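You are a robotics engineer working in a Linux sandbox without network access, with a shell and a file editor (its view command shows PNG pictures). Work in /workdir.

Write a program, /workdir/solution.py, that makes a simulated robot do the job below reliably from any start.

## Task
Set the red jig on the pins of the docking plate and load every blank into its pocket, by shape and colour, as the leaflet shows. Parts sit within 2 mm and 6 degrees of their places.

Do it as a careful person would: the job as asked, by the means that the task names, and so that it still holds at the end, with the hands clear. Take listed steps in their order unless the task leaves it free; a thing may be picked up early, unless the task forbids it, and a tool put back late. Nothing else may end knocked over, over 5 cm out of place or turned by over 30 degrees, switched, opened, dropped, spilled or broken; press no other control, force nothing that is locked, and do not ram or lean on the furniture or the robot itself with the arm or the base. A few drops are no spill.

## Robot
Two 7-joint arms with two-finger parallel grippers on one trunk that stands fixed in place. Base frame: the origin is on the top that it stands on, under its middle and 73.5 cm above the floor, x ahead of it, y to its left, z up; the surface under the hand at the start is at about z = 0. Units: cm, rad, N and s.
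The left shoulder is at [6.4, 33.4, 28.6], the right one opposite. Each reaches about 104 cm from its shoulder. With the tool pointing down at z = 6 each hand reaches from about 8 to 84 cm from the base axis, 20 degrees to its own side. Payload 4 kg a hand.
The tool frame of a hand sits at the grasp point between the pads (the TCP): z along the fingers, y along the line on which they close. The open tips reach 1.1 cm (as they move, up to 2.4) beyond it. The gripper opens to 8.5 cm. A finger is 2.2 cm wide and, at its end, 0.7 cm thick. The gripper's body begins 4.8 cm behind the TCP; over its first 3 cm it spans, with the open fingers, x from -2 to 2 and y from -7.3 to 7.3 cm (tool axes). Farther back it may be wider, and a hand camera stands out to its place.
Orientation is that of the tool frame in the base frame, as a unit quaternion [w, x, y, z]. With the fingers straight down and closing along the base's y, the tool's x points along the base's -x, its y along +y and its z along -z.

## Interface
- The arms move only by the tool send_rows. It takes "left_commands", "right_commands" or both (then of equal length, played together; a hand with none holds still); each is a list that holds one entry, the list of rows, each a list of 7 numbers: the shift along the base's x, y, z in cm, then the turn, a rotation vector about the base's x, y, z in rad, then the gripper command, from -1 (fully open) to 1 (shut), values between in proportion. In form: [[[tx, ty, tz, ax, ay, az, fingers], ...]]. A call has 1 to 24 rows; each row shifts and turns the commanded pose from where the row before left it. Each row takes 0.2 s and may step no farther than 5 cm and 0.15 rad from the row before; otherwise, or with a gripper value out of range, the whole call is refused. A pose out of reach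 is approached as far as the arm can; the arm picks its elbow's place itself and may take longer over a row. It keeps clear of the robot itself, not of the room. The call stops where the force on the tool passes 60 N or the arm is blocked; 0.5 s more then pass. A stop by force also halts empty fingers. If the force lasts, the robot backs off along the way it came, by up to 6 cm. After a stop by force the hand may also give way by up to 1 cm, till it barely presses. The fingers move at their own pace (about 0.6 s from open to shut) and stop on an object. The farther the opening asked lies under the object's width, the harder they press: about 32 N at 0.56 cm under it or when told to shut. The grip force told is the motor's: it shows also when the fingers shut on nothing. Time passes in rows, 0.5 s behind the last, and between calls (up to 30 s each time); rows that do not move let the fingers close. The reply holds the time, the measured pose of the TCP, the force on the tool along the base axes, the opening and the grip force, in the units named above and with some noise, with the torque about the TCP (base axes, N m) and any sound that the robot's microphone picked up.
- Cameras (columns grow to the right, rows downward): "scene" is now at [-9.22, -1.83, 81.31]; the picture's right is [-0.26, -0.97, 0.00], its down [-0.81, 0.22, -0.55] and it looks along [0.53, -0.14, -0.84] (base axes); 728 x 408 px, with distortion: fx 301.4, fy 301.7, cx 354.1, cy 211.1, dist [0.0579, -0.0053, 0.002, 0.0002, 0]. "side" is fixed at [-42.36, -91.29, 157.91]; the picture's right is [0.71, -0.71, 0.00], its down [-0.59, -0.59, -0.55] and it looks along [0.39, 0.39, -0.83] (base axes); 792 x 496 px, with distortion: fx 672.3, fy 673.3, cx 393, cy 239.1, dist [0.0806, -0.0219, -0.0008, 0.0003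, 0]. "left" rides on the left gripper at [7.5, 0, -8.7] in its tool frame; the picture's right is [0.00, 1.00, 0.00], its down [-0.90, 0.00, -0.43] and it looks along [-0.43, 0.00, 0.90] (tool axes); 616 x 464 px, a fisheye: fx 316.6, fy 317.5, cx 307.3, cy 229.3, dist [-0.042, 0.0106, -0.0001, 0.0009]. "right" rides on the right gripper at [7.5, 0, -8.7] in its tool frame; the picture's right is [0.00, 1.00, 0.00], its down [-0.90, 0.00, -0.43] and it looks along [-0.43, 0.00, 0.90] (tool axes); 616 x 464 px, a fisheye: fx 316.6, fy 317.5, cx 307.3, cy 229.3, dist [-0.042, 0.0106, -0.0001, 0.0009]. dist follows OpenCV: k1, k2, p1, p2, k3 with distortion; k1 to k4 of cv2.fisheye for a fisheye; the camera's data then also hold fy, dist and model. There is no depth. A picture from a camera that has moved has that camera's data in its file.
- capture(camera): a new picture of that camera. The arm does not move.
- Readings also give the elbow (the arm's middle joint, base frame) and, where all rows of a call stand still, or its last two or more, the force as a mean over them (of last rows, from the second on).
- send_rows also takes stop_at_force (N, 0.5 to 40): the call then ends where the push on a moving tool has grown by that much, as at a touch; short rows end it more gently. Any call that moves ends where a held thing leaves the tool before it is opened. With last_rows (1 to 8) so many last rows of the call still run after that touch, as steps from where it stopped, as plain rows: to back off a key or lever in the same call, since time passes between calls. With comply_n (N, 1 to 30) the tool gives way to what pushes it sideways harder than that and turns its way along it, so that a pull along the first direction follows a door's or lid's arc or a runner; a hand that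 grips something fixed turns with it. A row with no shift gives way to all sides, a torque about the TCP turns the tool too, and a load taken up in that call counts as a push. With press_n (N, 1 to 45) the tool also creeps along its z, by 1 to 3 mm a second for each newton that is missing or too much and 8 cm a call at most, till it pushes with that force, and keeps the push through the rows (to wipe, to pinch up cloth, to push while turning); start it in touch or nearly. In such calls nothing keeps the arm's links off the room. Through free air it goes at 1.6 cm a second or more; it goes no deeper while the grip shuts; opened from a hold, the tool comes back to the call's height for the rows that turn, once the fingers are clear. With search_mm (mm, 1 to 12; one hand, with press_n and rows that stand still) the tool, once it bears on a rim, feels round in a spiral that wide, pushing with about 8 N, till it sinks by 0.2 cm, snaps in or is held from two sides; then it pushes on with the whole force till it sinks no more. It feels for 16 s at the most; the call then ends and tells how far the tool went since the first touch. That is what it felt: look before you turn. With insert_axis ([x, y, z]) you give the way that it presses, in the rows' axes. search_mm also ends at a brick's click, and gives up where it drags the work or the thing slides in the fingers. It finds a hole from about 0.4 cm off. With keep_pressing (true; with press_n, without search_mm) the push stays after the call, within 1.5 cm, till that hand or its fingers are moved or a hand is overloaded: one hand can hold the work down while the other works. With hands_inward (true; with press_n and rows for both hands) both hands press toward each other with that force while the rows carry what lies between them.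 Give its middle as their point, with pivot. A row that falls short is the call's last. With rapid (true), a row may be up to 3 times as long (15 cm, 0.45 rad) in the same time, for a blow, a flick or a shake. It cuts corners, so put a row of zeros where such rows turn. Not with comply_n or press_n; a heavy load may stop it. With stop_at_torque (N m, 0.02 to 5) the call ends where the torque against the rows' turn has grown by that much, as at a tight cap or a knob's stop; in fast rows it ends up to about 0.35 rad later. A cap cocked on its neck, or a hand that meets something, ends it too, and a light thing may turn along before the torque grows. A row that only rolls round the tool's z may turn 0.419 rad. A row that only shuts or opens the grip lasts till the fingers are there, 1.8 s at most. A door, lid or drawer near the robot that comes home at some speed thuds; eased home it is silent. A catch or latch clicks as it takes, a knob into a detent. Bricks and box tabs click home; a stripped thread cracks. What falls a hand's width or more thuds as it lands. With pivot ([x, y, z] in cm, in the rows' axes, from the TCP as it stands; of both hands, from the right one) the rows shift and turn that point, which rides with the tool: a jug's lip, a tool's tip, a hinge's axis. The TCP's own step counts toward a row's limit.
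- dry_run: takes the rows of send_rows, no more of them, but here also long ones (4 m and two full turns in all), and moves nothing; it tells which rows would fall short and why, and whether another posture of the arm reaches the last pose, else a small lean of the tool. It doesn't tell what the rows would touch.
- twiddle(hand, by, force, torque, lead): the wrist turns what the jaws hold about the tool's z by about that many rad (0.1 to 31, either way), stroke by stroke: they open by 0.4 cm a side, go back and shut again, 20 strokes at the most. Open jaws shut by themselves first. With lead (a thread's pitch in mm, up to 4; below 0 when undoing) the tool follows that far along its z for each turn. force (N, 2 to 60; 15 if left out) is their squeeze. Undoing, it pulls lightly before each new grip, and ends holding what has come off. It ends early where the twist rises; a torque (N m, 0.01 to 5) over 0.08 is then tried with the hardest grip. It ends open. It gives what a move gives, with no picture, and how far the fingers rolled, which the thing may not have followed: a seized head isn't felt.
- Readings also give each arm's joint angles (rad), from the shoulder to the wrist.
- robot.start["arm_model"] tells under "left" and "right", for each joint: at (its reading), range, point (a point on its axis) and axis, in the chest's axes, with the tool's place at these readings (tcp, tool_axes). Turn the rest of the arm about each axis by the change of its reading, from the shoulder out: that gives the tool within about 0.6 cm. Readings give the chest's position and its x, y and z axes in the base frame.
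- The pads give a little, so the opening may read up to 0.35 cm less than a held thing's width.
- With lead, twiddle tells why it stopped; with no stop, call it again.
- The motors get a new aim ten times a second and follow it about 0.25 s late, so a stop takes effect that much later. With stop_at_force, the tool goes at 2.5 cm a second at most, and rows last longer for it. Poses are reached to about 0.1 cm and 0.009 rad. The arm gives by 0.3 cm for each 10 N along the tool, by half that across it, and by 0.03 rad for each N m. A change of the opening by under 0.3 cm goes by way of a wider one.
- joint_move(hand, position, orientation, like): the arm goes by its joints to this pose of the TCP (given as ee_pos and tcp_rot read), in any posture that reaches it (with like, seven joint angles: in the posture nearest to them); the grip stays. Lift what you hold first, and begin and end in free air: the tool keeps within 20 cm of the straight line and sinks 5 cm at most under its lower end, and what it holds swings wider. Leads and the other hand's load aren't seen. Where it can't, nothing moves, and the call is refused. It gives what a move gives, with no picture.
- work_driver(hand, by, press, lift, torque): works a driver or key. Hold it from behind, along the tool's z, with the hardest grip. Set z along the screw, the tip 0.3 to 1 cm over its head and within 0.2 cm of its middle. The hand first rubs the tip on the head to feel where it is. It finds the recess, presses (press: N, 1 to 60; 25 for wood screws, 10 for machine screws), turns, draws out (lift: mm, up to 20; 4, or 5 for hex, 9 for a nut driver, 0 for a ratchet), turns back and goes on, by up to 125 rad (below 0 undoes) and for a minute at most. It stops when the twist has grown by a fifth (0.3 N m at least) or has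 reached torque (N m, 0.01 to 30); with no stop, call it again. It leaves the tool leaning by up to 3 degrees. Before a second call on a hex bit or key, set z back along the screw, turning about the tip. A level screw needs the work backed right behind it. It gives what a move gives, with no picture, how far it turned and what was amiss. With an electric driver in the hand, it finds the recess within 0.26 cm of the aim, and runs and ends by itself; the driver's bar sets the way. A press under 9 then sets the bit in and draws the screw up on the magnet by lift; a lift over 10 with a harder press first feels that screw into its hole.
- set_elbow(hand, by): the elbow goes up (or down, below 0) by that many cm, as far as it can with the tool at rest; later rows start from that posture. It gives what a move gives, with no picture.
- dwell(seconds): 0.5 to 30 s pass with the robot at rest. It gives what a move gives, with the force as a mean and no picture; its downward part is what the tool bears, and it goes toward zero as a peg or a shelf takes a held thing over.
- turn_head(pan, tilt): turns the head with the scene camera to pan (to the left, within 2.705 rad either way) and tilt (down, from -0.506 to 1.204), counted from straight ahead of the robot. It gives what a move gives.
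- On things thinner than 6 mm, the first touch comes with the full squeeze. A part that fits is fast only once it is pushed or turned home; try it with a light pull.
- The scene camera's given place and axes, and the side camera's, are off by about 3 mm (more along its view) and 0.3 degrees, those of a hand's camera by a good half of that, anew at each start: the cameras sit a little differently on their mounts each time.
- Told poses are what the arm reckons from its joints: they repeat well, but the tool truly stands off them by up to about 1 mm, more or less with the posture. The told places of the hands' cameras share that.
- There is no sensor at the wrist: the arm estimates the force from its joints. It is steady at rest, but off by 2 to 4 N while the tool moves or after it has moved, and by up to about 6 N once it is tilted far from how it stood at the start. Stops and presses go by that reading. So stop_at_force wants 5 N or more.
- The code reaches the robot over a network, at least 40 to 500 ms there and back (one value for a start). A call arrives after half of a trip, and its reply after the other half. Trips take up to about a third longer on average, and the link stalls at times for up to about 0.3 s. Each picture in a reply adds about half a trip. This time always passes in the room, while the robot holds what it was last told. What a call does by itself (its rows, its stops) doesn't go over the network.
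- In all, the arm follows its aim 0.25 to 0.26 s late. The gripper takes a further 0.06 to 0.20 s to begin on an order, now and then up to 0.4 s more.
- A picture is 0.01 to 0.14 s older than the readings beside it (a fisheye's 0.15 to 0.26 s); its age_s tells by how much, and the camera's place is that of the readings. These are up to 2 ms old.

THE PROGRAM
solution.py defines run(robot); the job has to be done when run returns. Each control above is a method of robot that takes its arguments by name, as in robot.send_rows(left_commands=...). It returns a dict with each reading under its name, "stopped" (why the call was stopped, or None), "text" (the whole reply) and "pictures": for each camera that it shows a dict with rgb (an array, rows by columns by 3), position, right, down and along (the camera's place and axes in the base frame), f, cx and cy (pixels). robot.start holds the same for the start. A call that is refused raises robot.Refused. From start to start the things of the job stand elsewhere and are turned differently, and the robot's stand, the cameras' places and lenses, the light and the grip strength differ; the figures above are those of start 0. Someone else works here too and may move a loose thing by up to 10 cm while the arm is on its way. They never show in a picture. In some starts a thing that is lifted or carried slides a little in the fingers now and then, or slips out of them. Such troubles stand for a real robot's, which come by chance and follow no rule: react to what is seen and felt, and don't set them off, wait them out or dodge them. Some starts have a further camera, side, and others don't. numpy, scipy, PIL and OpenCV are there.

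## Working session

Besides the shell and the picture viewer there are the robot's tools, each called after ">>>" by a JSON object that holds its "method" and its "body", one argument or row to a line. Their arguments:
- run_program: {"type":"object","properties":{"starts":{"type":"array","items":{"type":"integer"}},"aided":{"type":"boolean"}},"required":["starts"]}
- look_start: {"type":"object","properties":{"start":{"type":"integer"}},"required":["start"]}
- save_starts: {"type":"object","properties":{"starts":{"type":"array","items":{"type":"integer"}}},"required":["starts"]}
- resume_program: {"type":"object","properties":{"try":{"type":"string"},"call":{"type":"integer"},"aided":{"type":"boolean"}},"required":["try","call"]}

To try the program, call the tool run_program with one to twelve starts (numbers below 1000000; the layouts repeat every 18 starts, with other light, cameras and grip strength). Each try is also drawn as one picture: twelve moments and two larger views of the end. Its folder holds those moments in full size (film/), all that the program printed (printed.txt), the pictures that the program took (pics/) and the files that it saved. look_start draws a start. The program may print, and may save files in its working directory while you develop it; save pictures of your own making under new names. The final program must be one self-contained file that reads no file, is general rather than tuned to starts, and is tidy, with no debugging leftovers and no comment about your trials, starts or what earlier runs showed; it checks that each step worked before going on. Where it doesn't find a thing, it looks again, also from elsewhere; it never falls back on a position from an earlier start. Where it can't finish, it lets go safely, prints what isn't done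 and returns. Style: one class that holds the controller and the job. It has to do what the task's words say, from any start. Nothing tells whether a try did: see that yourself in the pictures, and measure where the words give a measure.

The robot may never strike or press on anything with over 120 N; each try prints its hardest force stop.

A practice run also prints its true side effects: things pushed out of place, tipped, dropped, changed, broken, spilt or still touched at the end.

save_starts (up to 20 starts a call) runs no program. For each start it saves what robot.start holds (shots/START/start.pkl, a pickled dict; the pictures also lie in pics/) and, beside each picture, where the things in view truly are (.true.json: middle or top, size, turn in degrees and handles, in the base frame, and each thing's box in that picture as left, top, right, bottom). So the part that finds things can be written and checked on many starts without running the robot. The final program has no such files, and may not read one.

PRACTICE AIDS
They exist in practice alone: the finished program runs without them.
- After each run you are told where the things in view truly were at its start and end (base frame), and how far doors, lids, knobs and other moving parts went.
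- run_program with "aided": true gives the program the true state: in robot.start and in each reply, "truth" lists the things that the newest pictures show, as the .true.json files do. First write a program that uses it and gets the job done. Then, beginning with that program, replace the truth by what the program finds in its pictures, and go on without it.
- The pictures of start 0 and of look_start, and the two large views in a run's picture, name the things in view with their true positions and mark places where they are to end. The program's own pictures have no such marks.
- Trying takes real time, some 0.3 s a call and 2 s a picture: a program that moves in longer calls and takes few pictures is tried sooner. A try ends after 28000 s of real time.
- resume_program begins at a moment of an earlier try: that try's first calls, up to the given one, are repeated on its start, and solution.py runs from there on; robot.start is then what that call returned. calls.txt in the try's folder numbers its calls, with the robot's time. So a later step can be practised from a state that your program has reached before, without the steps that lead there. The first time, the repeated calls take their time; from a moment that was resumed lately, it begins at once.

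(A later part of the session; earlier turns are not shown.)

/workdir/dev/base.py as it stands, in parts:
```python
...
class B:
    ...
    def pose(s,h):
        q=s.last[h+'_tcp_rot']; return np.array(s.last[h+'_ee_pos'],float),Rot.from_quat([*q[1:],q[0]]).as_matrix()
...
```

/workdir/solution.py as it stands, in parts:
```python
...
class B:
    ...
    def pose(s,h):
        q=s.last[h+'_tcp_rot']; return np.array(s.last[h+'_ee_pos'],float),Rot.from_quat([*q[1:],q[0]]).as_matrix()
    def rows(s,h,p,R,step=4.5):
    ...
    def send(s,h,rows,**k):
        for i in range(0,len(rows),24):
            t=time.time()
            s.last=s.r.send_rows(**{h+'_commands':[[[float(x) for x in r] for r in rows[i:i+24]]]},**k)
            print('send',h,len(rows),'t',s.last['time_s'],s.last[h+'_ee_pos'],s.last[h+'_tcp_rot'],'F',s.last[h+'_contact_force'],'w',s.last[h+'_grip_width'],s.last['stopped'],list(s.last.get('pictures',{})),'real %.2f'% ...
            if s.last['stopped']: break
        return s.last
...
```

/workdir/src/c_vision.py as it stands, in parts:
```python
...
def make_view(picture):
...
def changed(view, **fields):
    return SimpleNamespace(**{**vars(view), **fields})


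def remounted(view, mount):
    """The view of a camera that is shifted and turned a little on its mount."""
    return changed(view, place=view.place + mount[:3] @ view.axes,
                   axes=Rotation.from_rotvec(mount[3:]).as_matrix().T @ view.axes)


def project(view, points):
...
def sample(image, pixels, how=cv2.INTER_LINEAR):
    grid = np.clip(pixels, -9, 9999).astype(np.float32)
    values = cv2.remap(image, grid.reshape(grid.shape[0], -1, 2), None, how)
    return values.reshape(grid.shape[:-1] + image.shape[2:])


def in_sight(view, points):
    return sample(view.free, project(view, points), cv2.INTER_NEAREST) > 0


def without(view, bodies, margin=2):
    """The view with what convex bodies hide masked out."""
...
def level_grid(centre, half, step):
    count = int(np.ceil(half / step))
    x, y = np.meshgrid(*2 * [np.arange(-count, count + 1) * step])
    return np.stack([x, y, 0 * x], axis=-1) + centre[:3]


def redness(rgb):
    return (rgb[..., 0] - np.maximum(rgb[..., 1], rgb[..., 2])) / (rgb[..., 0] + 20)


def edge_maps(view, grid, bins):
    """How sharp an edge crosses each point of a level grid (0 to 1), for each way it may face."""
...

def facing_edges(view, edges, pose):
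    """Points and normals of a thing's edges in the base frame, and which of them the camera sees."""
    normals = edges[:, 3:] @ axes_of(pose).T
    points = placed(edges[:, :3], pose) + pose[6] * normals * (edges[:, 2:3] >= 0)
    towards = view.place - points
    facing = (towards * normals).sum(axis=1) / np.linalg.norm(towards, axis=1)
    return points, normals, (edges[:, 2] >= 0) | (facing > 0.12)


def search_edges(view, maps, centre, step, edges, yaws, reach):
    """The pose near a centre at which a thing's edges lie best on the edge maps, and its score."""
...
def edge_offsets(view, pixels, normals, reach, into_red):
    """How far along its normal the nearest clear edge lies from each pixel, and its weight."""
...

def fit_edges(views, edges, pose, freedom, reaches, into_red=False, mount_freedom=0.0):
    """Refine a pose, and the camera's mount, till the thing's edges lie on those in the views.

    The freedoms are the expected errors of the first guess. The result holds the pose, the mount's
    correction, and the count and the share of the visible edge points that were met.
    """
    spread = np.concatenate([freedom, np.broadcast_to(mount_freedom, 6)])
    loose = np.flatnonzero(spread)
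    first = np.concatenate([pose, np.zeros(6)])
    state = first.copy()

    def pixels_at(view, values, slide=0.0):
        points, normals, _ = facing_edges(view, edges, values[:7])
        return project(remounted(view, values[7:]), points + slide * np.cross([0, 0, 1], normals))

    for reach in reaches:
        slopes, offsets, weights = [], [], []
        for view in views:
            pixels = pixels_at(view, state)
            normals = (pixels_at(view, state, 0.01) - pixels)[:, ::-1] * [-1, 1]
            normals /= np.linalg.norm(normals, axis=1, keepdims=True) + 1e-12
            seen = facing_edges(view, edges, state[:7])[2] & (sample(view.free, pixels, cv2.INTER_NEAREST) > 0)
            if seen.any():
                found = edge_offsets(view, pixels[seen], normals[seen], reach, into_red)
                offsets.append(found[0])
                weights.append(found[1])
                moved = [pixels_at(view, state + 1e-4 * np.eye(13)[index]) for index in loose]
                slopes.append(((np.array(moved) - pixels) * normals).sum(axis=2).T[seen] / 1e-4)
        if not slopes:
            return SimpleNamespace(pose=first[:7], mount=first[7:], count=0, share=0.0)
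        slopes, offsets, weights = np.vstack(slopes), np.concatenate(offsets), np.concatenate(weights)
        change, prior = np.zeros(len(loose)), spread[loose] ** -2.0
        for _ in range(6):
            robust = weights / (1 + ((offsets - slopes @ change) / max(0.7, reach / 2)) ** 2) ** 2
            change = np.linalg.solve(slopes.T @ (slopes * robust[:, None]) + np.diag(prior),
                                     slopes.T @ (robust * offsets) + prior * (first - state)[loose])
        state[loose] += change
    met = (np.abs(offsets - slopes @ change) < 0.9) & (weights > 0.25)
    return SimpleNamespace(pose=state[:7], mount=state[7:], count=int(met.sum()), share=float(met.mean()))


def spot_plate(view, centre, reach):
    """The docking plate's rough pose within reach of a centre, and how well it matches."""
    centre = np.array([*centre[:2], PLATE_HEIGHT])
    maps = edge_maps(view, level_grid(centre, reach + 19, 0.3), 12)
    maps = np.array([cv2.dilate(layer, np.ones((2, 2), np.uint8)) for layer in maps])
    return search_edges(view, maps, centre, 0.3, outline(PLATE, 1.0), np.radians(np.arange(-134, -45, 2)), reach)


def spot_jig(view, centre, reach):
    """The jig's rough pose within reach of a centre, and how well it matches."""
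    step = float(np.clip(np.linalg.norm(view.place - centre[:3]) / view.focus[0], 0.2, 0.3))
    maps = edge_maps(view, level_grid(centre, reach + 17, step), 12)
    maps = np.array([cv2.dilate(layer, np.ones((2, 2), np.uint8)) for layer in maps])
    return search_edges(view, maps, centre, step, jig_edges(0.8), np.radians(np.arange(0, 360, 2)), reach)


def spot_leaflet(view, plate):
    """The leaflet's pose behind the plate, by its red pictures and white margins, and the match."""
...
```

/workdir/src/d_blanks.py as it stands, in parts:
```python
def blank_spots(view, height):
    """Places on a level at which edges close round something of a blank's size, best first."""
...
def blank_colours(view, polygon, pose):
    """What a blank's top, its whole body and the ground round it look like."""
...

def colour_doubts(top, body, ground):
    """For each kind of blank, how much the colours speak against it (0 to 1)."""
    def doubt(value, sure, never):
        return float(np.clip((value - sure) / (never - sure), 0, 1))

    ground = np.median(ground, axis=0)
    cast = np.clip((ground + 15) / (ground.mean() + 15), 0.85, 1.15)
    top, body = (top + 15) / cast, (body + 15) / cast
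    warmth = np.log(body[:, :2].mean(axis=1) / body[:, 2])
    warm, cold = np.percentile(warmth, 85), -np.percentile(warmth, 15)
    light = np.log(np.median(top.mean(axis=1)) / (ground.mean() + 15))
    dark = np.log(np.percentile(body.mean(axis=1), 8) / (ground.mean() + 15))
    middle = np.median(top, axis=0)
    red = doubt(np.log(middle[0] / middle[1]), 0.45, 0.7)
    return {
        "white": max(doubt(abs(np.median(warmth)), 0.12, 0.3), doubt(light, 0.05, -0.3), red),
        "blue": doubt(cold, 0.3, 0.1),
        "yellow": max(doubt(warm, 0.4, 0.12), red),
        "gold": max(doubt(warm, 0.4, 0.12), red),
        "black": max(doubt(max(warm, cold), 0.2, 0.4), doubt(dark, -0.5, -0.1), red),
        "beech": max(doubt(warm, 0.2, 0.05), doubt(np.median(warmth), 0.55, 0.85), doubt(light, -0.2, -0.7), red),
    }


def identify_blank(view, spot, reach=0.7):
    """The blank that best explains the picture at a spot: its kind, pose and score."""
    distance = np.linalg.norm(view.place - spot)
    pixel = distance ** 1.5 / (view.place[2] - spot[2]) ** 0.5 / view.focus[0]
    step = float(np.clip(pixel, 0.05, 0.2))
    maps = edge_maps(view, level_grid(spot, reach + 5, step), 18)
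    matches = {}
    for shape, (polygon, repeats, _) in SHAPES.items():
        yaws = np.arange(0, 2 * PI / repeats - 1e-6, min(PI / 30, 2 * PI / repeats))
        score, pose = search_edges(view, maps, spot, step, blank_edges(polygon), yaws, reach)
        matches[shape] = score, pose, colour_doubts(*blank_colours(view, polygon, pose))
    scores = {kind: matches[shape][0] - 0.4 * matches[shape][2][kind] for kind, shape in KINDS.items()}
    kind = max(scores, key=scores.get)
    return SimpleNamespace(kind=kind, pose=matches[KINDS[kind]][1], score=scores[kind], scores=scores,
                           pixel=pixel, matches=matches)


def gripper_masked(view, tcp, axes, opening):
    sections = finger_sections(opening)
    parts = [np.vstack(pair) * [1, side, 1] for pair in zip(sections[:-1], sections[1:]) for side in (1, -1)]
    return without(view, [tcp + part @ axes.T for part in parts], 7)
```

```bash
cd /workdir && cp -r src dev/src_old && cat > src/a_model.py <<'E'
"""Set the red jig on the docking plate's pins and load the blanks as the leaflet shows.

Lengths are in cm and angles in rad, in the base frame. A pose is (x, y, z, yaw, roll, pitch).
A thing's pose is that of the middle of its top face. A hand's pose is that of the point between
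its fingertips, with z up the fingers, y along their closing line and the camera on the -x side.
"""
from functools import lru_cache
from itertools import islice, product
from types import SimpleNamespace

import cv2
import numpy as np
from scipy.spatial.transform import Rotation

PI = np.pi


def regular(corners, radius):
    angles = np.arange(corners) * 2 * PI / corners
    return radius * np.column_stack([np.cos(angles), np.sin(angles)])


def rectangle(half_x, half_y):
    return np.array([(-half_x, -half_y), (half_x, -half_y), (half_x, half_y), (-half_x, half_y)])


# Shapes: the outline, how often it repeats in a full turn, and grips as (turn, width, x, cost).
NAME = SimpleNamespace(
    outline=np.array([(-1.9, -1.3), (1.9, -1.3), (1.9, 0.4), (1.0, 1.3), (-1.9, 1.3)]), repeats=1,
    grips=[(0, 2.6, 0, 0), (PI, 2.6, 0, 0), (PI / 2, 3.8, 0, 1.5), (-PI / 2, 3.8, 0, 1.5)])
HEXAGON = SimpleNamespace(outline=regular(6, 1.6), repeats=6, grips=[(k * PI / 3, 2.8, 0, 0) for k in range(6)])
ROUND = SimpleNamespace(outline=regular(24, 1.405), repeats=24, grips=[(k * PI / 6, 2.8, 0, 0) for k in range(12)])
SHIELD = SimpleNamespace(
    outline=np.array([(-1.8, -1.3), (0.1, -1.3), (1.1, -0.8), (1.8, 0), (1.1, 0.8), (0.1, 1.3), (-1.8, 1.3)]),
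    repeats=1, grips=[(0, 2.6, -0.5, 0), (PI, 2.6, -0.5, 0), (PI / 2, 3.6, 0, 8), (-PI / 2, 3.6, 0, 8)])
JIG = SimpleNamespace(outline=rectangle(12.2, 10.5), repeats=1, grips=[(0, 1.8, 0, 0), (PI, 1.8, 0, 0)])
BLANKS = {"white": NAME, "blue": HEXAGON, "yellow": HEXAGON, "gold": ROUND, "black": ROUND, "beech": SHIELD}
SHAPES = {**BLANKS, "jig": JIG}

# The leaflet's loading steps in their order: (colour, x, y, turn) in the jig, FRONT at the lower right.
POCKETS = [
    ("white", -8.7, 8.2, 0), ("white", -2.9, 8.2, 0), ("white", 2.9, 8.2, PI), ("white", 8.7, 8.2, PI),
    ("blue", -8.7, 3.6, 0), ("yellow", -2.9, 3.6, 0), ("yellow", 2.9, 3.6, 0), ("blue", 8.7, 3.6, 0),
    ("gold", -8.7, -3.6, 0), ("black", -2.9, -3.6, 0), ("gold", 2.9, -3.6, 0), ("black", 8.7, -3.6, 0),
    ("beech", -8.78, -8.2, PI), ("beech", -2.82, -8.2, 0), ("beech", 2.98, -8.2, 0),
]
BLANK_HEIGHT, JIG_HEIGHT, POCKET_DEPTH, POCKET_RIM = 1.4, 1.0, 0.6, 0.165
HANDLE, HANDLE_HEIGHT = rectangle(4.0, 0.9), 2.4
PLATE, PLATE_HEIGHT = rectangle(14.0, 12.0), 0.8
PINS, PIN_HEIGHT = (-11.0, 11.0), 1.5
BENCH_FRONT, BENCH_BACK, BENCH_SIDE = 47.0, 39.5, 62.0  # the free bench top, from the plate's middle
SHEET_HALF_WIDTH, SHEET_LENGTH, SHEET_SLOPE, SHEET_FOOT = 21.0, 29.7, PI / 3, 0.8
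SHEET_PICTURES = [(-5, 19.3), (5, 18.8), (15, 18.9), (-15, 6.0), (-5, 5.9), (5, 7.1), (15, 6.5)]

SHOULDERS = {"left": np.array([6.4, 33.4, 28.6]), "right": np.array([6.4, -33.4, 28.6])}
UPPER_ARM, FOREARM = 42.1, 31.4
TIP, WRIST, FULL_OPENING = 2.37, 33.4, 8.5  # the TCP and the wrist from the fingertips

TILTS = (0.0, 0.17, -0.17, 0.35, -0.35, 0.52, -0.52, 0.78, -0.78)
LIFT, STANDOFF = 2.2, 4.4  # how high things are carried; how far back a hand looks before it grips
GRIP_PLAY, RELEASE_PLAY = 1.2, 0.7  # how much wider than a thing the fingers open
E
cat > src/b_geom.py <<'E'


# ---------------------------------------------------------------- geometry

def wrap(angle, period=2 * PI):
    return (angle + period / 2) % period - period / 2


def pose_of(x, y, z, yaw=0.0, roll=0.0, pitch=0.0):
    return np.array([x, y, z, yaw, roll, pitch], float)


def raised(pose, height):
    return pose + pose_of(0, 0, height)


def axes_of(pose):
    """The axes (columns) of one pose or of many."""
    return Rotation.from_euler("ZXY", pose[..., 3:]).as_matrix()


def pose_from(place, axes):
    return np.concatenate([place, Rotation.from_matrix(axes).as_euler("ZXY")], axis=-1)


def combined(outer, inner):
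    """Poses that are given in the frame of another pose, in the frame round that one."""
    axes = axes_of(outer)
    return pose_from(outer[..., :3] + (axes @ inner[..., :3, None])[..., 0], axes @ axes_of(inner))


def inverse(pose):
    return pose_from(-pose[:3] @ axes_of(pose), axes_of(pose).T)


def apart(first, second):
    """The distance and the angle between two poses."""
    turn = Rotation.from_matrix(axes_of(first).T @ axes_of(second))
    return np.linalg.norm(first[:3] - second[:3]), turn.magnitude()


def placed(points, pose):
    """Points of a thing (rows of x, y and perhaps z) in the base frame, at one pose or at many."""
    points = np.atleast_2d(np.asarray(points, float))
    return points @ axes_of(pose)[..., :points.shape[-1]].swapaxes(-1, -2) + pose[..., None, :3]


def seen_from(pose, points):
    """Base frame points in the level frame of a thing."""
    cos, sin = np.cos(pose[3]), np.sin(pose[3])
    return (np.asarray(points)[..., :3] - pose[:3]) @ np.array([[cos, -sin, 0], [sin, cos, 0], [0, 0, 1]])


def between(path, stride, twist):
    """Poses along a path, from its first one on, at most a stride and a twist apart."""
    poses = [path[0]]
    for start, end in zip(path, path[1:]):
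        turn = np.linalg.norm((end - start)[3:])
        count = int(max(np.linalg.norm((end - start)[:3]) / stride, turn / twist)) + 1
        poses += list(np.linspace(start, end, count + 1)[1:])
    return np.array(poses)


def outline(polygon, step, z=0.0, grow=0.0):
    """Points along a polygon's sides, as rows of x, y, z and the outward normal's x, y, z."""
    rows = []
    for start, end in zip(polygon, np.roll(polygon, -1, axis=0)):
        length = np.linalg.norm(end - start)
        along = (end - start) / length
        normal = np.array([along[1], -along[0]])
        count = max(1, round(length / step))
        for share in (np.arange(count) + 0.5) / count:
            rows.append([*(start + share * length * along + grow * normal), z, *normal, 0.0])
    return np.array(rows)


def prism(polygon, top, bottom):
    return np.array([(x, y, z) for x, y in polygon for z in (top, bottom)])


def polygon_gap(polygon, points):
    """How far points lie outside a convex polygon; below zero inside."""
    sides = np.roll(polygon, -1, axis=0) - polygon
    normals = sides[:, ::-1] * [1, -1] / np.linalg.norm(sides, axis=1, keepdims=True)
    return (points[..., :2] @ normals.T - (polygon * normals).sum(axis=1)).max(axis=-1)


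def blank_edges(polygon, step=0.2):
    return np.vstack([outline(polygon, step), outline(polygon, 1.5 * step, -BLANK_HEIGHT)])


@lru_cache
def jig_edges(step):
    """The borders of the jig's red face, with normals that point into the red."""
    parts = [outline(JIG.outline, step) * [1, 1, 1, -1, -1, 1]]
    for colour, x, y, turn in POCKETS:
        rim = outline(SHAPES[colour].outline, 0.1, grow=POCKET_RIM)
        rim = rim[np.linspace(0, len(rim), round(11 / step), endpoint=False).astype(int)]
        parts.append(rim * np.cos(turn) + [x, y, 0, 0, 0, 0])
    return np.vstack(parts)


@lru_cache
def skin_of(kind):
    """Points on the underside and the rim of a thing."""
    if kind != "jig":
        return outline(SHAPES[kind].outline, 0.8, -BLANK_HEIGHT)[:, :3]
    return np.array(list(product(np.linspace(-12.2, 12.2, 17), np.linspace(-10.5, 10.5, 15), [-JIG_HEIGHT])))


def body_of(kind, pose):
    """The corners of what stands out of a thing: a whole blank, or the jig's handle."""
    if kind == "jig":
        return placed(prism(HANDLE, HANDLE_HEIGHT, 0.0), pose)
    return placed(prism(SHAPES[kind].outline, 0.0, -BLANK_HEIGHT), pose)


def sheet_points(across, up):
    """Points on the leaflet's face, from the table under the middle of its foot."""
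    across, up = np.broadcast_arrays(across, up)
    return np.stack([across, up * np.cos(SHEET_SLOPE), SHEET_FOOT + up * np.sin(SHEET_SLOPE)], axis=-1)


def sheet_gap(leaflet, points):
    """How far points lie from the leaflet and the room under it."""
    x, y, z = np.moveaxis(seen_from(leaflet, points), -1, 0)
    _, back, top = sheet_points(0.0, SHEET_LENGTH)
    before = np.maximum((z - SHEET_FOOT) * np.cos(SHEET_SLOPE) - y * np.sin(SHEET_SLOPE), -y)
    return np.max([np.abs(x) - SHEET_HALF_WIDTH, before, y - back, z - top], axis=0)


def finger_sections(opening):
    """Cross-sections of one finger and its links in the hand's frame, from the tip up."""
    tip, inner = 0.027 * max(opening - 1.5, 0) ** 2 - 0.03, opening / 2
    sections = [(tip, 1.1, inner, inner + 0.75), (tip + 0.65, 1.1, inner, inner + 0.75),
                (tip + 0.7, 1.1, inner, inner + 1.4), (tip + 3.9, 1.1, inner, inner + 1.45),
                (tip + 4.6, 1.4, inner, inner + 3.1), (7.2, 2.0, 0.0, max(5.8, inner + 3.1)), (9.7, 2.0, 0.0, 7.0)]
    return np.array([[(x, y, z) for x in (-half, 0, half) for y in (near, far)]
                     for z, half, near, far in sections])


@lru_cache
def hand_points(opening):
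    """Points on the skin of the fingers, the hand, its cameras and the wrist, in the hand's frame."""
    sections = finger_sections(opening)
    finger = np.vstack([sections, (sections[2:-1] + sections[3:]) / 2]).reshape(-1, 3)
    body = [(x, y, z) for x, y in regular(8, 4.0) for z in (11.4, 14.4, 18.4, 23.4, 28.4, WRIST)]
    for xs, half_width, zs in (((-6.2, -8.0, -9.7), 1.6, (10.4, 13.9)), ((5.9,), 1.7, (10.4, 14.4)),
                               ((-4.5, -7.6), 4.4, (16.4, 18.9))):
        body += list(product(xs, (-half_width, 0, half_width), zs))
    return np.vstack([finger, finger * [1, -1, 1], body])


def arm_state(hand, poses):
    """For hand poses, with the elbow up: the last joint's angle, and how far the arm is from its limits."""
    axes = axes_of(poses)
    reach = poses[..., :3] + WRIST * axes[..., 2] - SHOULDERS[hand]
    length, way = np.linalg.norm(reach, axis=-1), np.arctan2(reach[..., 1], reach[..., 0])
    spread = (length ** 2 + FOREARM ** 2 - UPPER_ARM ** 2) / (2 * length * FOREARM)
    slope = np.arcsin(reach[..., 2] / length) - np.arccos(np.clip(spread, -1, 1))
    forearm = np.stack([np.cos(slope) * np.cos(way), np.cos(slope) * np.sin(way), np.sin(slope)], axis=-1)
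    x, y, z = np.moveaxis((forearm[..., None, :] @ axes)[..., 0, :], -1, 0)
    roll = np.arctan2(y, -x)
    slack = [(length - 24.8) / 4, (70.5 - length) / 6, (1.95 - np.arccos(-z)) / 0.3, (2.9 - np.abs(roll)) / 0.4]
    return roll, np.min(slack, axis=0)


def rows_along(poses, opening):
    """Rows of send_rows that lead from the first of these hand poses through the others."""
    axes = axes_of(poses)
    shifts = np.diff(poses[:, :3] + TIP * axes[..., 2], axis=0)
    turns = Rotation.from_matrix(axes[1:] @ axes[:-1].swapaxes(1, 2)).as_rotvec()
    return np.column_stack([shifts, turns, np.full(len(turns), 1 - 2 * opening / FULL_OPENING)]).tolist()
E
python - <<'E'
import re
s=open('/workdir/src/c_vision.py').read()
s=s.replace('''def facing_edges(view, edges, pose):
    """Points and normals of a thing's edges in the base frame, and which of them the camera sees."""
    normals = edges[:, 3:] @ axes_of(pose).T
    points = placed(edges[:, :3], pose) + pose[6] * normals * (edges[:, 2:3] >= 0)
''','''def facing_edges(view, edges, pose, grow=0.0):
    """Points and normals of a thing's edges in the base frame, and which of them the camera sees."""
    axes = axes_of(pose)
    normals = edges[:, 3:] @ axes.T
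    points = edges[:, :3] @ axes.T + pose[:3] + grow * normals * (edges[:, 2:3] >= 0)
''')
a=s.index('def fit_edges'); b=s.index('def spot_plate')
s=s[:a]+'''def fit_edges(views, edges, pose, freedom, reaches, into_red=False, mount_freedom=0.0):
    """Refine a pose, and the camera's mount, till the thing's edges lie on those in the views.

    The freedoms are the expected errors of the first guess; the outline may also look a little
    too large or small. The result holds the pose, the mount's correction, and the count and the
    share of the visible edge points that were met.
    """
    spread = np.concatenate([freedom, [0.04], np.broadcast_to(mount_freedom, 6)])
    loose = np.flatnonzero(spread)
    first = np.concatenate([pose, np.zeros(7)])
    state = first.copy()

    def pixels_at(view, values, slide=0.0):
        points, normals, _ = facing_edges(view, edges, values[:6], values[6])
        return project(remounted(view, values[7:]), points + slide * np.cross([0, 0, 1], normals))

    for reach in reaches:
        slopes, offsets, weights = [], [], []
        for view in views:
            pixels = pixels_at(view, state)
            normals = (pixels_at(view, state, 0.01) - pixels)[:, ::-1] * [-1, 1]
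            normals /= np.linalg.norm(normals, axis=1, keepdims=True) + 1e-12
            seen = facing_edges(view, edges, state[:6])[2] & (sample(view.free, pixels, cv2.INTER_NEAREST) > 0)
            if seen.any():
                found = edge_offsets(view, pixels[seen], normals[seen], reach, into_red)
                offsets.append(found[0])
                weights.append(found[1])
                moved = [pixels_at(view, state + 1e-4 * np.eye(13)[index]) for index in loose]
                slopes.append(((np.array(moved) - pixels) * normals).sum(axis=2).T[seen] / 1e-4)
        if not slopes:
            return SimpleNamespace(pose=first[:6], mount=first[7:], count=0, share=0.0)
        slopes, offsets, weights = np.vstack(slopes), np.concatenate(offsets), np.concatenate(weights)
        change, prior = np.zeros(len(loose)), spread[loose] ** -2.0
        for _ in range(6):
            robust = weights / (1 + ((offsets - slopes @ change) / max(0.7, reach / 2)) ** 2) ** 2
            change = np.linalg.solve(slopes.T @ (slopes * robust[:, None]) + np.diag(prior),
                                     slopes.T @ (robust * offsets) + prior * (first - state)[loose])
        state[loose] += change
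    met = (np.abs(offsets - slopes @ change) < 0.9) & (weights > 0.25)
    return SimpleNamespace(pose=state[:6], mount=state[7:], count=int(met.sum()), share=float(met.mean()))


'''+s[b:]
open('/workdir/src/c_vision.py','w').write(s)
E
python - <<'E'
import sys; sys.path.insert(0,'/workdir/dev')
import scipy,numpy,cv2; print(scipy.__version__,numpy.__version__,cv2.__version__,sys.version)
E
```

```text
1.16.1 2.3.5 4.12.0 3.13.15 (main, Aug  5 2026, 12:25:43) [GCC 15.3.0]
```

```bash
cd /workdir && python - <<'E'
s=open('src/b_geom.py').read()
a=s.index('def finger_sections'); b=s.index('    body = [(x, y, z) for x, y in regular(8')
s=s[:a]+'''def tip_rise(opening):
    """How far the fingertips draw back as the fingers open."""
    return 0.027 * max(opening - 1.5, 0) ** 2 - 0.03


def finger_sections(opening, play=0.0):
    """Cross-sections of one finger and its links in the hand's frame, from the tip up."""
    tip, inner = tip_rise(opening), (opening + play) / 2
    sections = [(tip, 1.1, inner, inner + 0.75), (tip + 0.65, 1.1, inner, inner + 0.75),
                (tip + 0.7, 1.1, inner, inner + 1.4), (tip + 3.9, 1.1, inner, inner + 1.45),
                (tip + 4.6, 1.4, inner, inner + 3.1), (7.2, 2.0, 0.0, max(5.8, inner + 3.1)), (9.7, 2.0, 0.0, 7.0)]
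    return np.array([[(x, y, z) for x in (-half, 0, half) for y in (near, far)]
                     for z, half, near, far in sections])


@lru_cache
def hand_points(opening, play=0.0):
    """Points on the skin of the fingers, the hand, its cameras and the wrist, in the hand's frame."""
    sections = finger_sections(opening, play)
    finger = np.vstack([sections, (sections[2:-1] + sections[3:]) / 2]).reshape(-1, 3)
'''+s[b:]
a=s.index('def arm_state')
s=s[:a]+'''@lru_cache
def grips_of(kind):
    """All grips on a thing: the hand's poses in its frame, widths, costs, and which are alike by symmetry."""
    shape, holds, widths, costs, styles = SHAPES[kind], [], [], [], []
    levels = JIG_GRIP_LEVELS if kind == "jig" else BLANK_GRIP_LEVELS
    for (turn, width, x, cost), tilt, (level, extra) in product(shape.grips, TILTS, levels):
        back = 0.75 * np.sin(2 * tilt)
        height = level + 1.1 * abs(np.sin(tilt)) - tip_rise(width)
        holds.append(pose_of(x - back * np.cos(turn), -back * np.sin(turn), height, turn, 0, tilt))
        widths.append(width)
        costs.append(cost + extra + 6 * abs(tilt) + 3 * max(-tilt, 0))
        styles.append((tilt, level, turn if shape.repeats == 1 else 0))
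    alike = (np.array(styles)[:, None] == np.array(styles)).all(axis=2)
    return np.array(holds), widths, np.array(costs), alike


'''+s[a:]
open('src/b_geom.py','w').write(s)
s=open('src/a_model.py').read()
s+='''BLANK_GRIP_LEVELS = ((-0.7, 0.0), (-0.45, 2.0), (-1.05, 0.5))  # fingertips from the top face, and cost
JIG_GRIP_LEVELS = ((0.45, 0.0),)
ATTEMPTS = 7
'''
open('src/a_model.py','w').write(s)

s=open('src/d_blanks.py').read()
a=s.index('def gripper_masked')
s=s[:a].rstrip()+'\n'
s=s.replace('''    for shape, (polygon, repeats, _) in SHAPES.items():
        yaws = np.arange(0, 2 * PI / repeats - 1e-6, min(PI / 30, 2 * PI / repeats))
        score, pose = search_edges(view, maps, spot, step, blank_edges(polygon), yaws, reach)
        matches[shape] = score, pose, colour_doubts(*blank_colours(view, polygon, pose))
    scores = {kind: matches[shape][0] - 0.4 * matches[shape][2][kind] for kind, shape in KINDS.items()}
    kind = max(scores, key=scores.get)
    return SimpleNamespace(kind=kind, pose=matches[KINDS[kind]][1], score=scores[kind], scores=scores,
                           pixel=pixel, matches=matches)
''','''    for shape in (NAME, HEXAGON, ROUND, SHIELD):
        edges = blank_edges(shape.outline)
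        score, pose = search_edges(view, maps, spot, step, edges, turns_of(shape), reach)
        fit = fit_edges([view], edges, pose, [0.2, 0.2, 0, 0.1 * (shape is not ROUND), 0, 0], (2, 1.5))
        doubts = colour_doubts(*blank_colours(view, shape.outline, fit.pose))
        matches += [SimpleNamespace(kind=kind, pose=fit.pose, pixel=pixel, match=score, share=fit.share, doubt=doubts[kind],
                                    score=(score + fit.share) / 2 - 0.5 * doubts[kind])
                    for kind in BLANKS if BLANKS[kind] is shape]
    best = max(matches, key=lambda match: match.score)
    best.matches = matches
    return best
''').replace('    matches = {}\n','    matches = []\n').replace('''    distance = np.linalg.norm(view.place - spot)
    pixel = distance ** 1.5 / (view.place[2] - spot[2]) ** 0.5 / view.focus[0]
''','''    pixel = pixel_size(view, spot)
''').replace('''def identify_blank''','''def pixel_size(view, point):
    """How much of a level face at a point one pixel covers."""
    return np.linalg.norm(view.place - point) ** 1.5 / (view.place[2] - point[2]) ** 0.5 / view.focus[0]


def turns_of(shape):
    return np.arange(0, 2 * PI / shape.repeats - 1e-6, PI / 30 if shape is not ROUND else PI)


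def identify_blank''')
s=s.replace('''    ground = np.median(ground, axis=0)
    cast =''','''    tinted = np.ptp(ground, axis=1) > 0.25 * (ground.max(axis=1) + 20)
    clutter = doubt(tinted.mean(), 0.25, 0.55)
    ground = np.median(ground, axis=0)
    cast =''').replace('red = doubt(np.log(middle[0] / middle[1]), 0.45, 0.7)','red = max(doubt(np.log(middle[0] / middle[1]), 0.45, 0.7), clutter)').replace('"blue": doubt(cold, 0.3, 0.1)','"blue": max(doubt(cold, 0.3, 0.1), red)')
open('src/d_blanks.py','w').write(s)
E
cat > src/e_job.py <<'E'


# ---------------------------------------------------------------- the controller and the job

class JigLoader:
    """Finds the things on the bench, docks the jig and loads it; one hand works at a time."""

    def __init__(self, robot):
        self.robot, self.readings = robot, robot.start
        self.hand = "right"
        self.openings = {hand: FULL_OPENING for hand in SHOULDERS}
        self.mounts = {}  # each hand camera's correction, once it is measured
        self.plate = self.leaflet = None
        self.jig, self.docked = None, False
        self.loose, self.seated = [], {}  # the known blanks: lying about, and by pocket
        self.load = None  # the plan for what the hand holds
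        self.astray = None  # a thing that has left the hand and has to be found again
        self.surveys = 0

    # ---- moving

    def pose(self):
        w, *xyz = self.readings[self.hand + "_tcp_rot"]
        axes = Rotation.from_quat([*xyz, w]).as_matrix() * [-1, 1, -1]
        return pose_from(np.array(self.readings[self.hand + "_ee_pos"]) - TIP * axes[:, 2], axes)

    def width(self):
        return self.readings[self.hand + "_grip_width"]

    def from_here(self, path):
        poses = np.array([self.pose(), *path])
        poses[:, 3] = np.unwrap(poses[:, 3])
        return poses

    def send(self, rows, **options):
        """Play rows; tells whether they ran to their end. Raises if the load has left the fingers."""
        for first in range(0, len(rows), 24):
            self.readings = self.robot.send_rows(**{self.hand + "_commands": [rows[first:first + 24]]}, **options)
            if self.load and abs(self.width() - self.load.width) > 0.5:
                self.astray = SimpleNamespace(kind=self.load.kind, pose=self.load_pose())
                self.load = None
                raise RuntimeError(f"the {self.astray.kind} piece slipped out of the fingers")
            if self.readings["stopped"]:
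                return False
        return True

    def rest(self, count=1):
        return count * [[0.0] * 6 + [1 - 2 * self.openings[self.hand] / FULL_OPENING]]

    def move(self, *path, stride=4.0, rest=0, **options):
        """Lead the hand through poses, pausing at each corner; tells whether it got to the end."""
        poses, rows = self.from_here(path), []
        for leg in zip(poses, poses[1:]):
            if rows and np.abs(leg[1] - leg[0]).max() < 0.01:
                continue
            rows += self.rest(len(rows) > 0) + rows_along(between(leg, stride, 0.14), self.openings[self.hand])
        return self.send(rows + self.rest(rest), **options)

    def follow(self, path):
        """Go along a path through free air and come to rest."""
        stride = 4.0 if not self.load else 2.0 if self.load.kind == "jig" else 3.0
        if not self.move(*path, stride=stride, rest=2):
            raise RuntimeError(f"the {self.hand} hand was stopped on its way: {self.readings['stopped']}")

    def settle(self, goal):
        """Go the short way to a pose, gently, and take out what the arm misses it by."""
        for _ in range(3):
            if not self.move(goal, stride=0.5, rest=1, stop_at_force=10):
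                return False
            distance, angle = apart(self.pose(), goal)
            if distance < 0.04 and angle < 0.006:
                break
        return True

    def set_fingers(self, opening):
        self.openings[self.hand] = opening
        self.send(self.rest(2))

    def in_reach(self, path):
        poses = between(self.from_here(path), 40, 1.6)
        try:
            reply = self.robot.dry_run(**{self.hand + "_commands": [rows_along(poses, self.openings[self.hand])]})
        except self.robot.Refused:
            return False
        return "fall short" not in reply["text"]

    # ---- planning

    def solids(self, ignored):
        """What the hand has to keep off, as (outline, pose of the top, weight of the height over it)."""
        solids = [(rectangle(300, 300), pose_of(0, 0, 0), 4), (PLATE, self.plate, 4),
                  (regular(12, 5.9), pose_of(0, 0, 5), 1), (rectangle(10.2, 3.3), pose_of(-2.7, 0, 13), 1),
                  (rectangle(150, 20), combined(self.plate, pose_of(0, BENCH_BACK + 20, 99)), 1)]
        for side in (-1, 1):
            solids += [(regular(12, 5.9), pose_of(6, 33 * side, 36), 1),
                       (rectangle(20, 99), combined(self.plate, pose_of(side * (BENCH_SIDE + 25), 0, 20)), 1)]
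        solids += [(regular(6, 1.1), combined(self.plate, pose_of(x, 0, PIN_HEIGHT)), 1) for x in PINS]
        if self.jig and self.jig is not ignored:
            solids += [(JIG.outline, self.jig.pose, 4), (HANDLE, raised(self.jig.pose, HANDLE_HEIGHT), 1)]
        return solids + [(SHAPES[blank.kind].outline, blank.pose, 1)
                         for blank in [*self.loose, *self.seated.values()] if blank is not ignored]

    def gaps(self, points, ignored=None):
        """How far, up to 1 cm, each set of points keeps from each obstacle."""
        gaps = [np.minimum(sheet_gap(self.leaflet, points).min(axis=-1) - 0.4, 1)]
        for polygon, pose, weight in self.solids(ignored):
            gap, low = np.ones(points.shape[:-1]), points[..., 2] < pose[2] + 1
            local = seen_from(pose, points[low])
            gap[low] = np.maximum(polygon_gap(polygon, local), weight * local[:, 2])
            gaps.append(np.minimum(gap.min(axis=-1), 1))
        return np.stack(gaps, axis=-1)

    def crowding(self, poses, points, ignored=None):
        """The cost of how close a hand comes to things at each pose; endless where it would touch."""
        gaps = self.gaps(placed(points, poses), ignored)
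        return np.where(gaps.min(axis=-1) < 0.12, np.inf, 8 * (np.maximum(0.8 - gaps, 0) ** 2).sum(axis=-1))

    @staticmethod
    def strain(hand, *poses):
        """The cost of how close an arm comes to its limits at these poses; endless beyond them."""
        slack = np.min([arm_state(hand, pose)[1] for pose in poses], axis=0)
        return np.where(slack < 0, np.inf, 2 * np.maximum(1 - slack, 0))

    def routes(self, start, goal, points, need, ignored=None):
        """Paths on which these points of the hand keep clear and the arm in its range, the easiest first."""
        ends = np.array([start, goal])
        room = np.minimum(self.gaps(placed(points, ends), ignored).min(axis=0), need) - 0.03
        least = min(arm_state(self.hand, ends)[1].min(), 0.0) - 0.02
        detours = [(0, 0, 0.5, 0.5), (0, 0, 0, 1), (0, 0, 1, 0)]
        detours += [(x, y, 0.5, turned) for x, y in [(0, 0), *regular(8, 8), *regular(8, 20)] for turned in (0, 0.5, 1)]
        short, paths = wrap(goal[3] - start[3]), []
        for turn, rise in product((short, short - np.copysign(2 * PI, short)), (None, 0, 2.5, 7, 15, 27)):
            end = np.array([*goal[:3], start[3] + turn, *goal[4:]])
            first, last = start.copy(), end.copy()
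            if rise is not None:
                first[2] = last[2] = max(start[2], end[2], min(start[2], end[2]) + rise)
            for x, y, gone, turned in detours:
                via = first + (last - first) * np.repeat([gone, turned], 3) + pose_of(x, y, 0)
                paths.append(np.array([start, first, via, last, end]))
        legs = np.diff(paths, axis=1)
        lengths = np.maximum(np.linalg.norm(legs[..., :3] * [1, 1, 2], axis=2), 20 * np.linalg.norm(legs[..., 3:], axis=2))
        for index in np.argsort(lengths.sum(axis=1).round(3), kind="stable"):
            path = paths[index][[0, 1, 3, 4]] if index % len(detours) == 0 else paths[index]
            poses = between(path, 1.5, 0.12)
            rolls, slack = arm_state(self.hand, poses)
            if slack.min() >= least and np.abs(np.diff(rolls)).max() < 2:
                if (self.gaps(placed(points, poses), ignored) >= room).all():
                    yield list(between(path, 1000, 3.0)[1:])

    def free_routes(self, goal, opening):
        return self.routes(self.pose(), goal, hand_points(opening), 0.95)

    def laden_routes(self, start, goal, plan, hold):
        points = np.vstack([hand_points(plan.width), placed(skin_of(plan.kind), inverse(hold))])
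        return self.routes(start, goal, points, 0.6, plan.thing)

    def plans(self, thing, target):
        """Ways to pick a thing up and, if there is a target, to put it there, the cheapest first."""
        holds, widths, costs, alike = grips_of(thing.kind)
        picks = combined(thing.pose, holds)
        looks = combined(picks, pose_of(0, 0, JIG_STANDOFF if thing.kind == "jig" else STANDOFF))
        fingers = np.array([hand_points(width, self.play(thing.kind)) for width in widths])
        costs = costs + self.crowding(picks, fingers, thing) + self.crowding(looks, fingers, thing)
        if target is not None:
            places = combined(target, holds)
            fingers = np.array([hand_points(width, RELEASE_PLAY) for width in widths])
            place_costs = self.crowding(places, fingers, thing)
        plans = []
        for hand in SHOULDERS:
            rolls = arm_state(hand, picks)[0]
            totals = costs + self.strain(hand, picks, looks, raised(picks, LIFT))
            if hand == self.hand:
                here = self.pose()
                totals += 0.3 * np.abs(rolls - arm_state(hand, here)[0]) - self.close_to(looks)
            totals += 4.0 * (hand != ("left" if thing.kind == "jig" else "right")) + 1.5 * (hand != self.hand)
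            if target is None:
                pairs = np.where(np.eye(len(holds)), totals, np.inf)
            else:
                ends = place_costs + self.strain(hand, places, raised(places, LIFT))
                turns = np.abs(rolls[:, None] - arm_state(hand, places)[0])
                pairs = np.where(alike, totals[:, None] + ends + 0.3 * turns, np.inf)
            for i in np.argsort(pairs.min(axis=1))[:12]:
                plans += [SimpleNamespace(cost=pairs[i, j], hand=hand, thing=thing, kind=thing.kind, width=widths[i],
                                          look=looks[i], pick=picks[i], pick_hold=holds[i], hold=holds[j],
                                          place=None if target is None else places[j])
                          for j in np.argsort(pairs[i])[:2] if np.isfinite(pairs[i, j])]
        return sorted(plans, key=lambda plan: plan.cost)

    @staticmethod
    def play(kind):
        return 2 * GRIP_PLAY if kind == "jig" else GRIP_PLAY

    def close_to(self, poses):
        """Whether the hand is all but at each of these poses."""
        offsets = poses - self.pose()
        return (np.linalg.norm(offsets[..., :3], axis=-1) < 2) & (np.abs(wrap(offsets[..., 3:])).max(axis=-1) < 0.25)

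    def routed(self, plan):
        """Give a plan its approach; tells whether the arm can go all of its way."""
        plan.approach = next(self.free_routes(plan.look, plan.width + self.play(plan.kind)), None)
        lifted, carry = raised(plan.pick, LIFT), []
        if plan.approach and plan.place is not None:
            carry = next(self.laden_routes(lifted, raised(plan.place, LIFT), plan, plan.pick_hold), None)
            carry = carry and [*carry, plan.place]
        return None not in (plan.approach, carry) and self.in_reach([*plan.approach, plan.pick, lifted, *carry])

    def choose(self, things, target):
        """The easiest plan that the arm can follow; without a place if the thing needs a new grip on the way."""
        here = self.pose()
        for thing in sorted(things, key=lambda thing: np.linalg.norm(thing.pose[:2] - here[:2])):
            plans = self.plans(thing, target)
            if not plans or plans[0].cost > 8:
                plans += [changed(plan, cost=plan.cost + 5) for plan in self.plans(thing, None)]
            plans.sort(key=lambda plan: plan.cost)
            for hand in dict.fromkeys(plan.hand for plan in plans):
                self.use(hand)
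                for plan in plans:
                    if plan.hand == hand and self.routed(plan):
                        return plan
        return None

    def travel(self, goals):
        """Take the empty hand to the first of these poses that it can get to; tells whether it could."""
        for goal in goals:
            for path in islice(self.free_routes(goal, self.openings[self.hand]), 2):
                if self.in_reach(path):
                    self.follow(path)
                    return True
        return False

    def views_of(self, hand, point, distance, yaw):
        """Hand poses from which its camera looks at a point, the best first."""
        aims = np.array([pose_of(*point, yaw + turn, 0, tilt) for turn in np.arange(-PI, PI, PI / 8) for tilt in TILTS])
        poses = combined(aims, pose_of(0, 0, distance))
        costs = np.abs(aims[:, 3] - yaw) + 6 * np.abs(aims[:, 5]) + 3 * np.maximum(-aims[:, 5], 0) + self.strain(hand, poses)
        costs += self.crowding(poses, hand_points(self.openings[hand], 2.0))
        return [poses[index] for index in np.argsort(costs)[:8] if np.isfinite(costs[index])]

    def look_at(self, point, distance, yaw=None):
        """A picture of a point from about that far beyond the fingertips."""
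        if not self.travel(self.views_of(self.hand, point, distance, self.pose()[3] if yaw is None else yaw)):
            raise RuntimeError(f"the {self.hand} hand can't get a view of {np.round(point)}")
        return self.capture()

    def look_round(self, point, distances):
        """Pictures of a point from three sides."""
        x, y = SHOULDERS[self.hand][:2] - point[:2]
        turns = np.array([-1.9, 0.0, 1.9]) * (1 if wrap(self.pose()[3] - np.arctan2(y, x)) < 0 else -1)
        return [self.look_at(point, distance, np.arctan2(y, x) + turn) for turn, distance in zip(turns, distances)]

    def park(self):
        """Take the hand up and aside, out of the other one's way and the scene camera's sight."""
        side = np.sign(SHOULDERS[self.hand][1])
        spot = np.array([32, side * max(side * self.plate[1] + 42, 48), 8])
        self.openings[self.hand] = FULL_OPENING if self.pose()[2] > 12 else self.openings[self.hand]
        if np.linalg.norm(self.pose()[:2] - spot[:2]) > 8 or self.pose()[2] < 18:
            self.travel(self.views_of(self.hand, spot, 20, self.pose()[3]))

    def use(self, hand):
        """Change to this hand, with its camera calibrated."""
        if hand != self.hand:
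            self.park()
            self.hand = hand
        if hand not in self.mounts:
            self.calibrate()

    # ---- looking

    def capture(self):
        """A view from the working hand's camera, with its fingers masked out."""
        view = make_view(self.robot.capture(camera=self.hand)["pictures"][self.hand])
        sections = finger_sections(self.width())
        parts = [placed(np.vstack(pair) * [1, side, 1], self.pose())
                 for pair in zip(sections, sections[1:]) for side in (1, -1)]
        return without(remounted(view, self.mounts.get(self.hand, np.zeros(6))), parts, 5)

    def scene(self):
        return make_view(self.robot.capture(camera="scene")["pictures"]["scene"])

    def on_bench(self, points):
        x, y, _ = np.moveaxis(seen_from(self.plate, points), -1, 0)
        return (np.abs(x) < BENCH_SIDE) & (-BENCH_FRONT < y) & (y < BENCH_BACK)

    def leaflet_corners(self):
        return placed(sheet_points(*(rectangle(SHEET_HALF_WIDTH, SHEET_LENGTH / 2) + [0, SHEET_LENGTH / 2]).T), self.leaflet)

    def find_fixtures(self):
        """Find the plate and the leaflet with the scene camera, turning the head if need be."""
        view = make_view(self.robot.start["pictures"]["scene"])
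        for pan, tilt in ((0.0, 0.95), (-0.4, 0.95), (0.4, 0.95), (0.0, 0.8), (0.0, 1.1)):
            plate_score, plate = spot_plate(view, (38, 0), 35)
            self.plate = fit_edges([view], outline(PLATE, 0.5), plate, [1, 1, 0, 0.1, 0, 0], (3, 2, 2)).pose
            leaflet_score, self.leaflet = spot_leaflet(view, self.plate)
            if plate_score > 0.55 and leaflet_score > 0.5:
                return view
            for self.hand in SHOULDERS:
                here = self.pose()
                self.follow([raised(here, max(34 - here[2], 0)), pose_of(34, 1.5 * SHOULDERS[self.hand][1], 34, here[3])])
            self.readings = self.robot.turn_head(pan=pan, tilt=tilt)
            view = self.scene()
        self.plate = None
        raise RuntimeError("the docking plate or the leaflet is nowhere in sight")

    def find_jig(self, view):
        """Find the jig among the reddest places on the bench with the scene camera."""
        grid = level_grid(np.array([*self.plate[:2], JIG_HEIGHT]), BENCH_SIDE, 1.0)
        for pan in (0.4, 0.0, -0.4, 0.8, None):
            view = without(view, [self.leaflet_corners()])
            red = np.clip(sample(redness(view.rgb), project(view, grid)), 0, 0.5)
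            red = cv2.blur(red * (in_sight(view, grid) & self.on_bench(grid)), (17, 17))
            peaks = (red == cv2.dilate(red, np.ones((21, 21), np.uint8))) & (red > 0.04)
            for centre in grid[peaks][np.argsort(-red[peaks])][:3]:
                score, pose = spot_jig(view, centre, 9)
                if score > 0.35:
                    self.jig = SimpleNamespace(kind="jig", pose=pose)
                    return
            if pan is not None:
                self.park()
                self.readings = self.robot.turn_head(pan=pan, tilt=0.95)
                view = self.scene()
        raise RuntimeError("the jig is nowhere in sight")

    def fit_jig(self, views, pose, freedom, reaches=(6, 3, 2), hidden=(), **options):
        """Refine the jig's pose on what the handle and the blanks leave in sight of its face."""
        bodies = [body_of("jig", pose), *hidden, *(body_of(blank.kind, blank.pose) for blank in self.seated.values())]
        return fit_edges([without(view, bodies, 4) for view in views], jig_edges(0.4), pose, freedom, reaches,
                         into_red=True, **options)

    def sight_jig(self, view, near):
        """The jig's pose in a hand camera's view, level or not, or None."""
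        for height in (near[2], JIG_HEIGHT, JIG_HEIGHT + 0.8, JIG_HEIGHT + 1.8):
            pose = spot_jig(view, np.array([*near[:2], height]), 12)[1]
            fit = self.fit_jig([view], pose, [1, 1, 0.5, 0.1, 0.05, 0.05], (12, 8, 5, 3, 2))
            if fit.share > 0.55 and fit.count > 100:
                return fit.pose
        return None

    def calibrate(self):
        """Measure how the hand's camera sits on its mount, from three views of the jig."""
        height = JIG_HEIGHT + PLATE_HEIGHT * self.docked
        for _ in range(3):
            views = self.look_round(self.jig.pose[:3], (16, 8, 12))
            pose = self.sight_jig(views[-1], self.jig.pose)
            if pose is None:
                self.find_jig(self.scene())
                continue
            self.jig.pose = pose_of(*pose[:2], height, pose[3])
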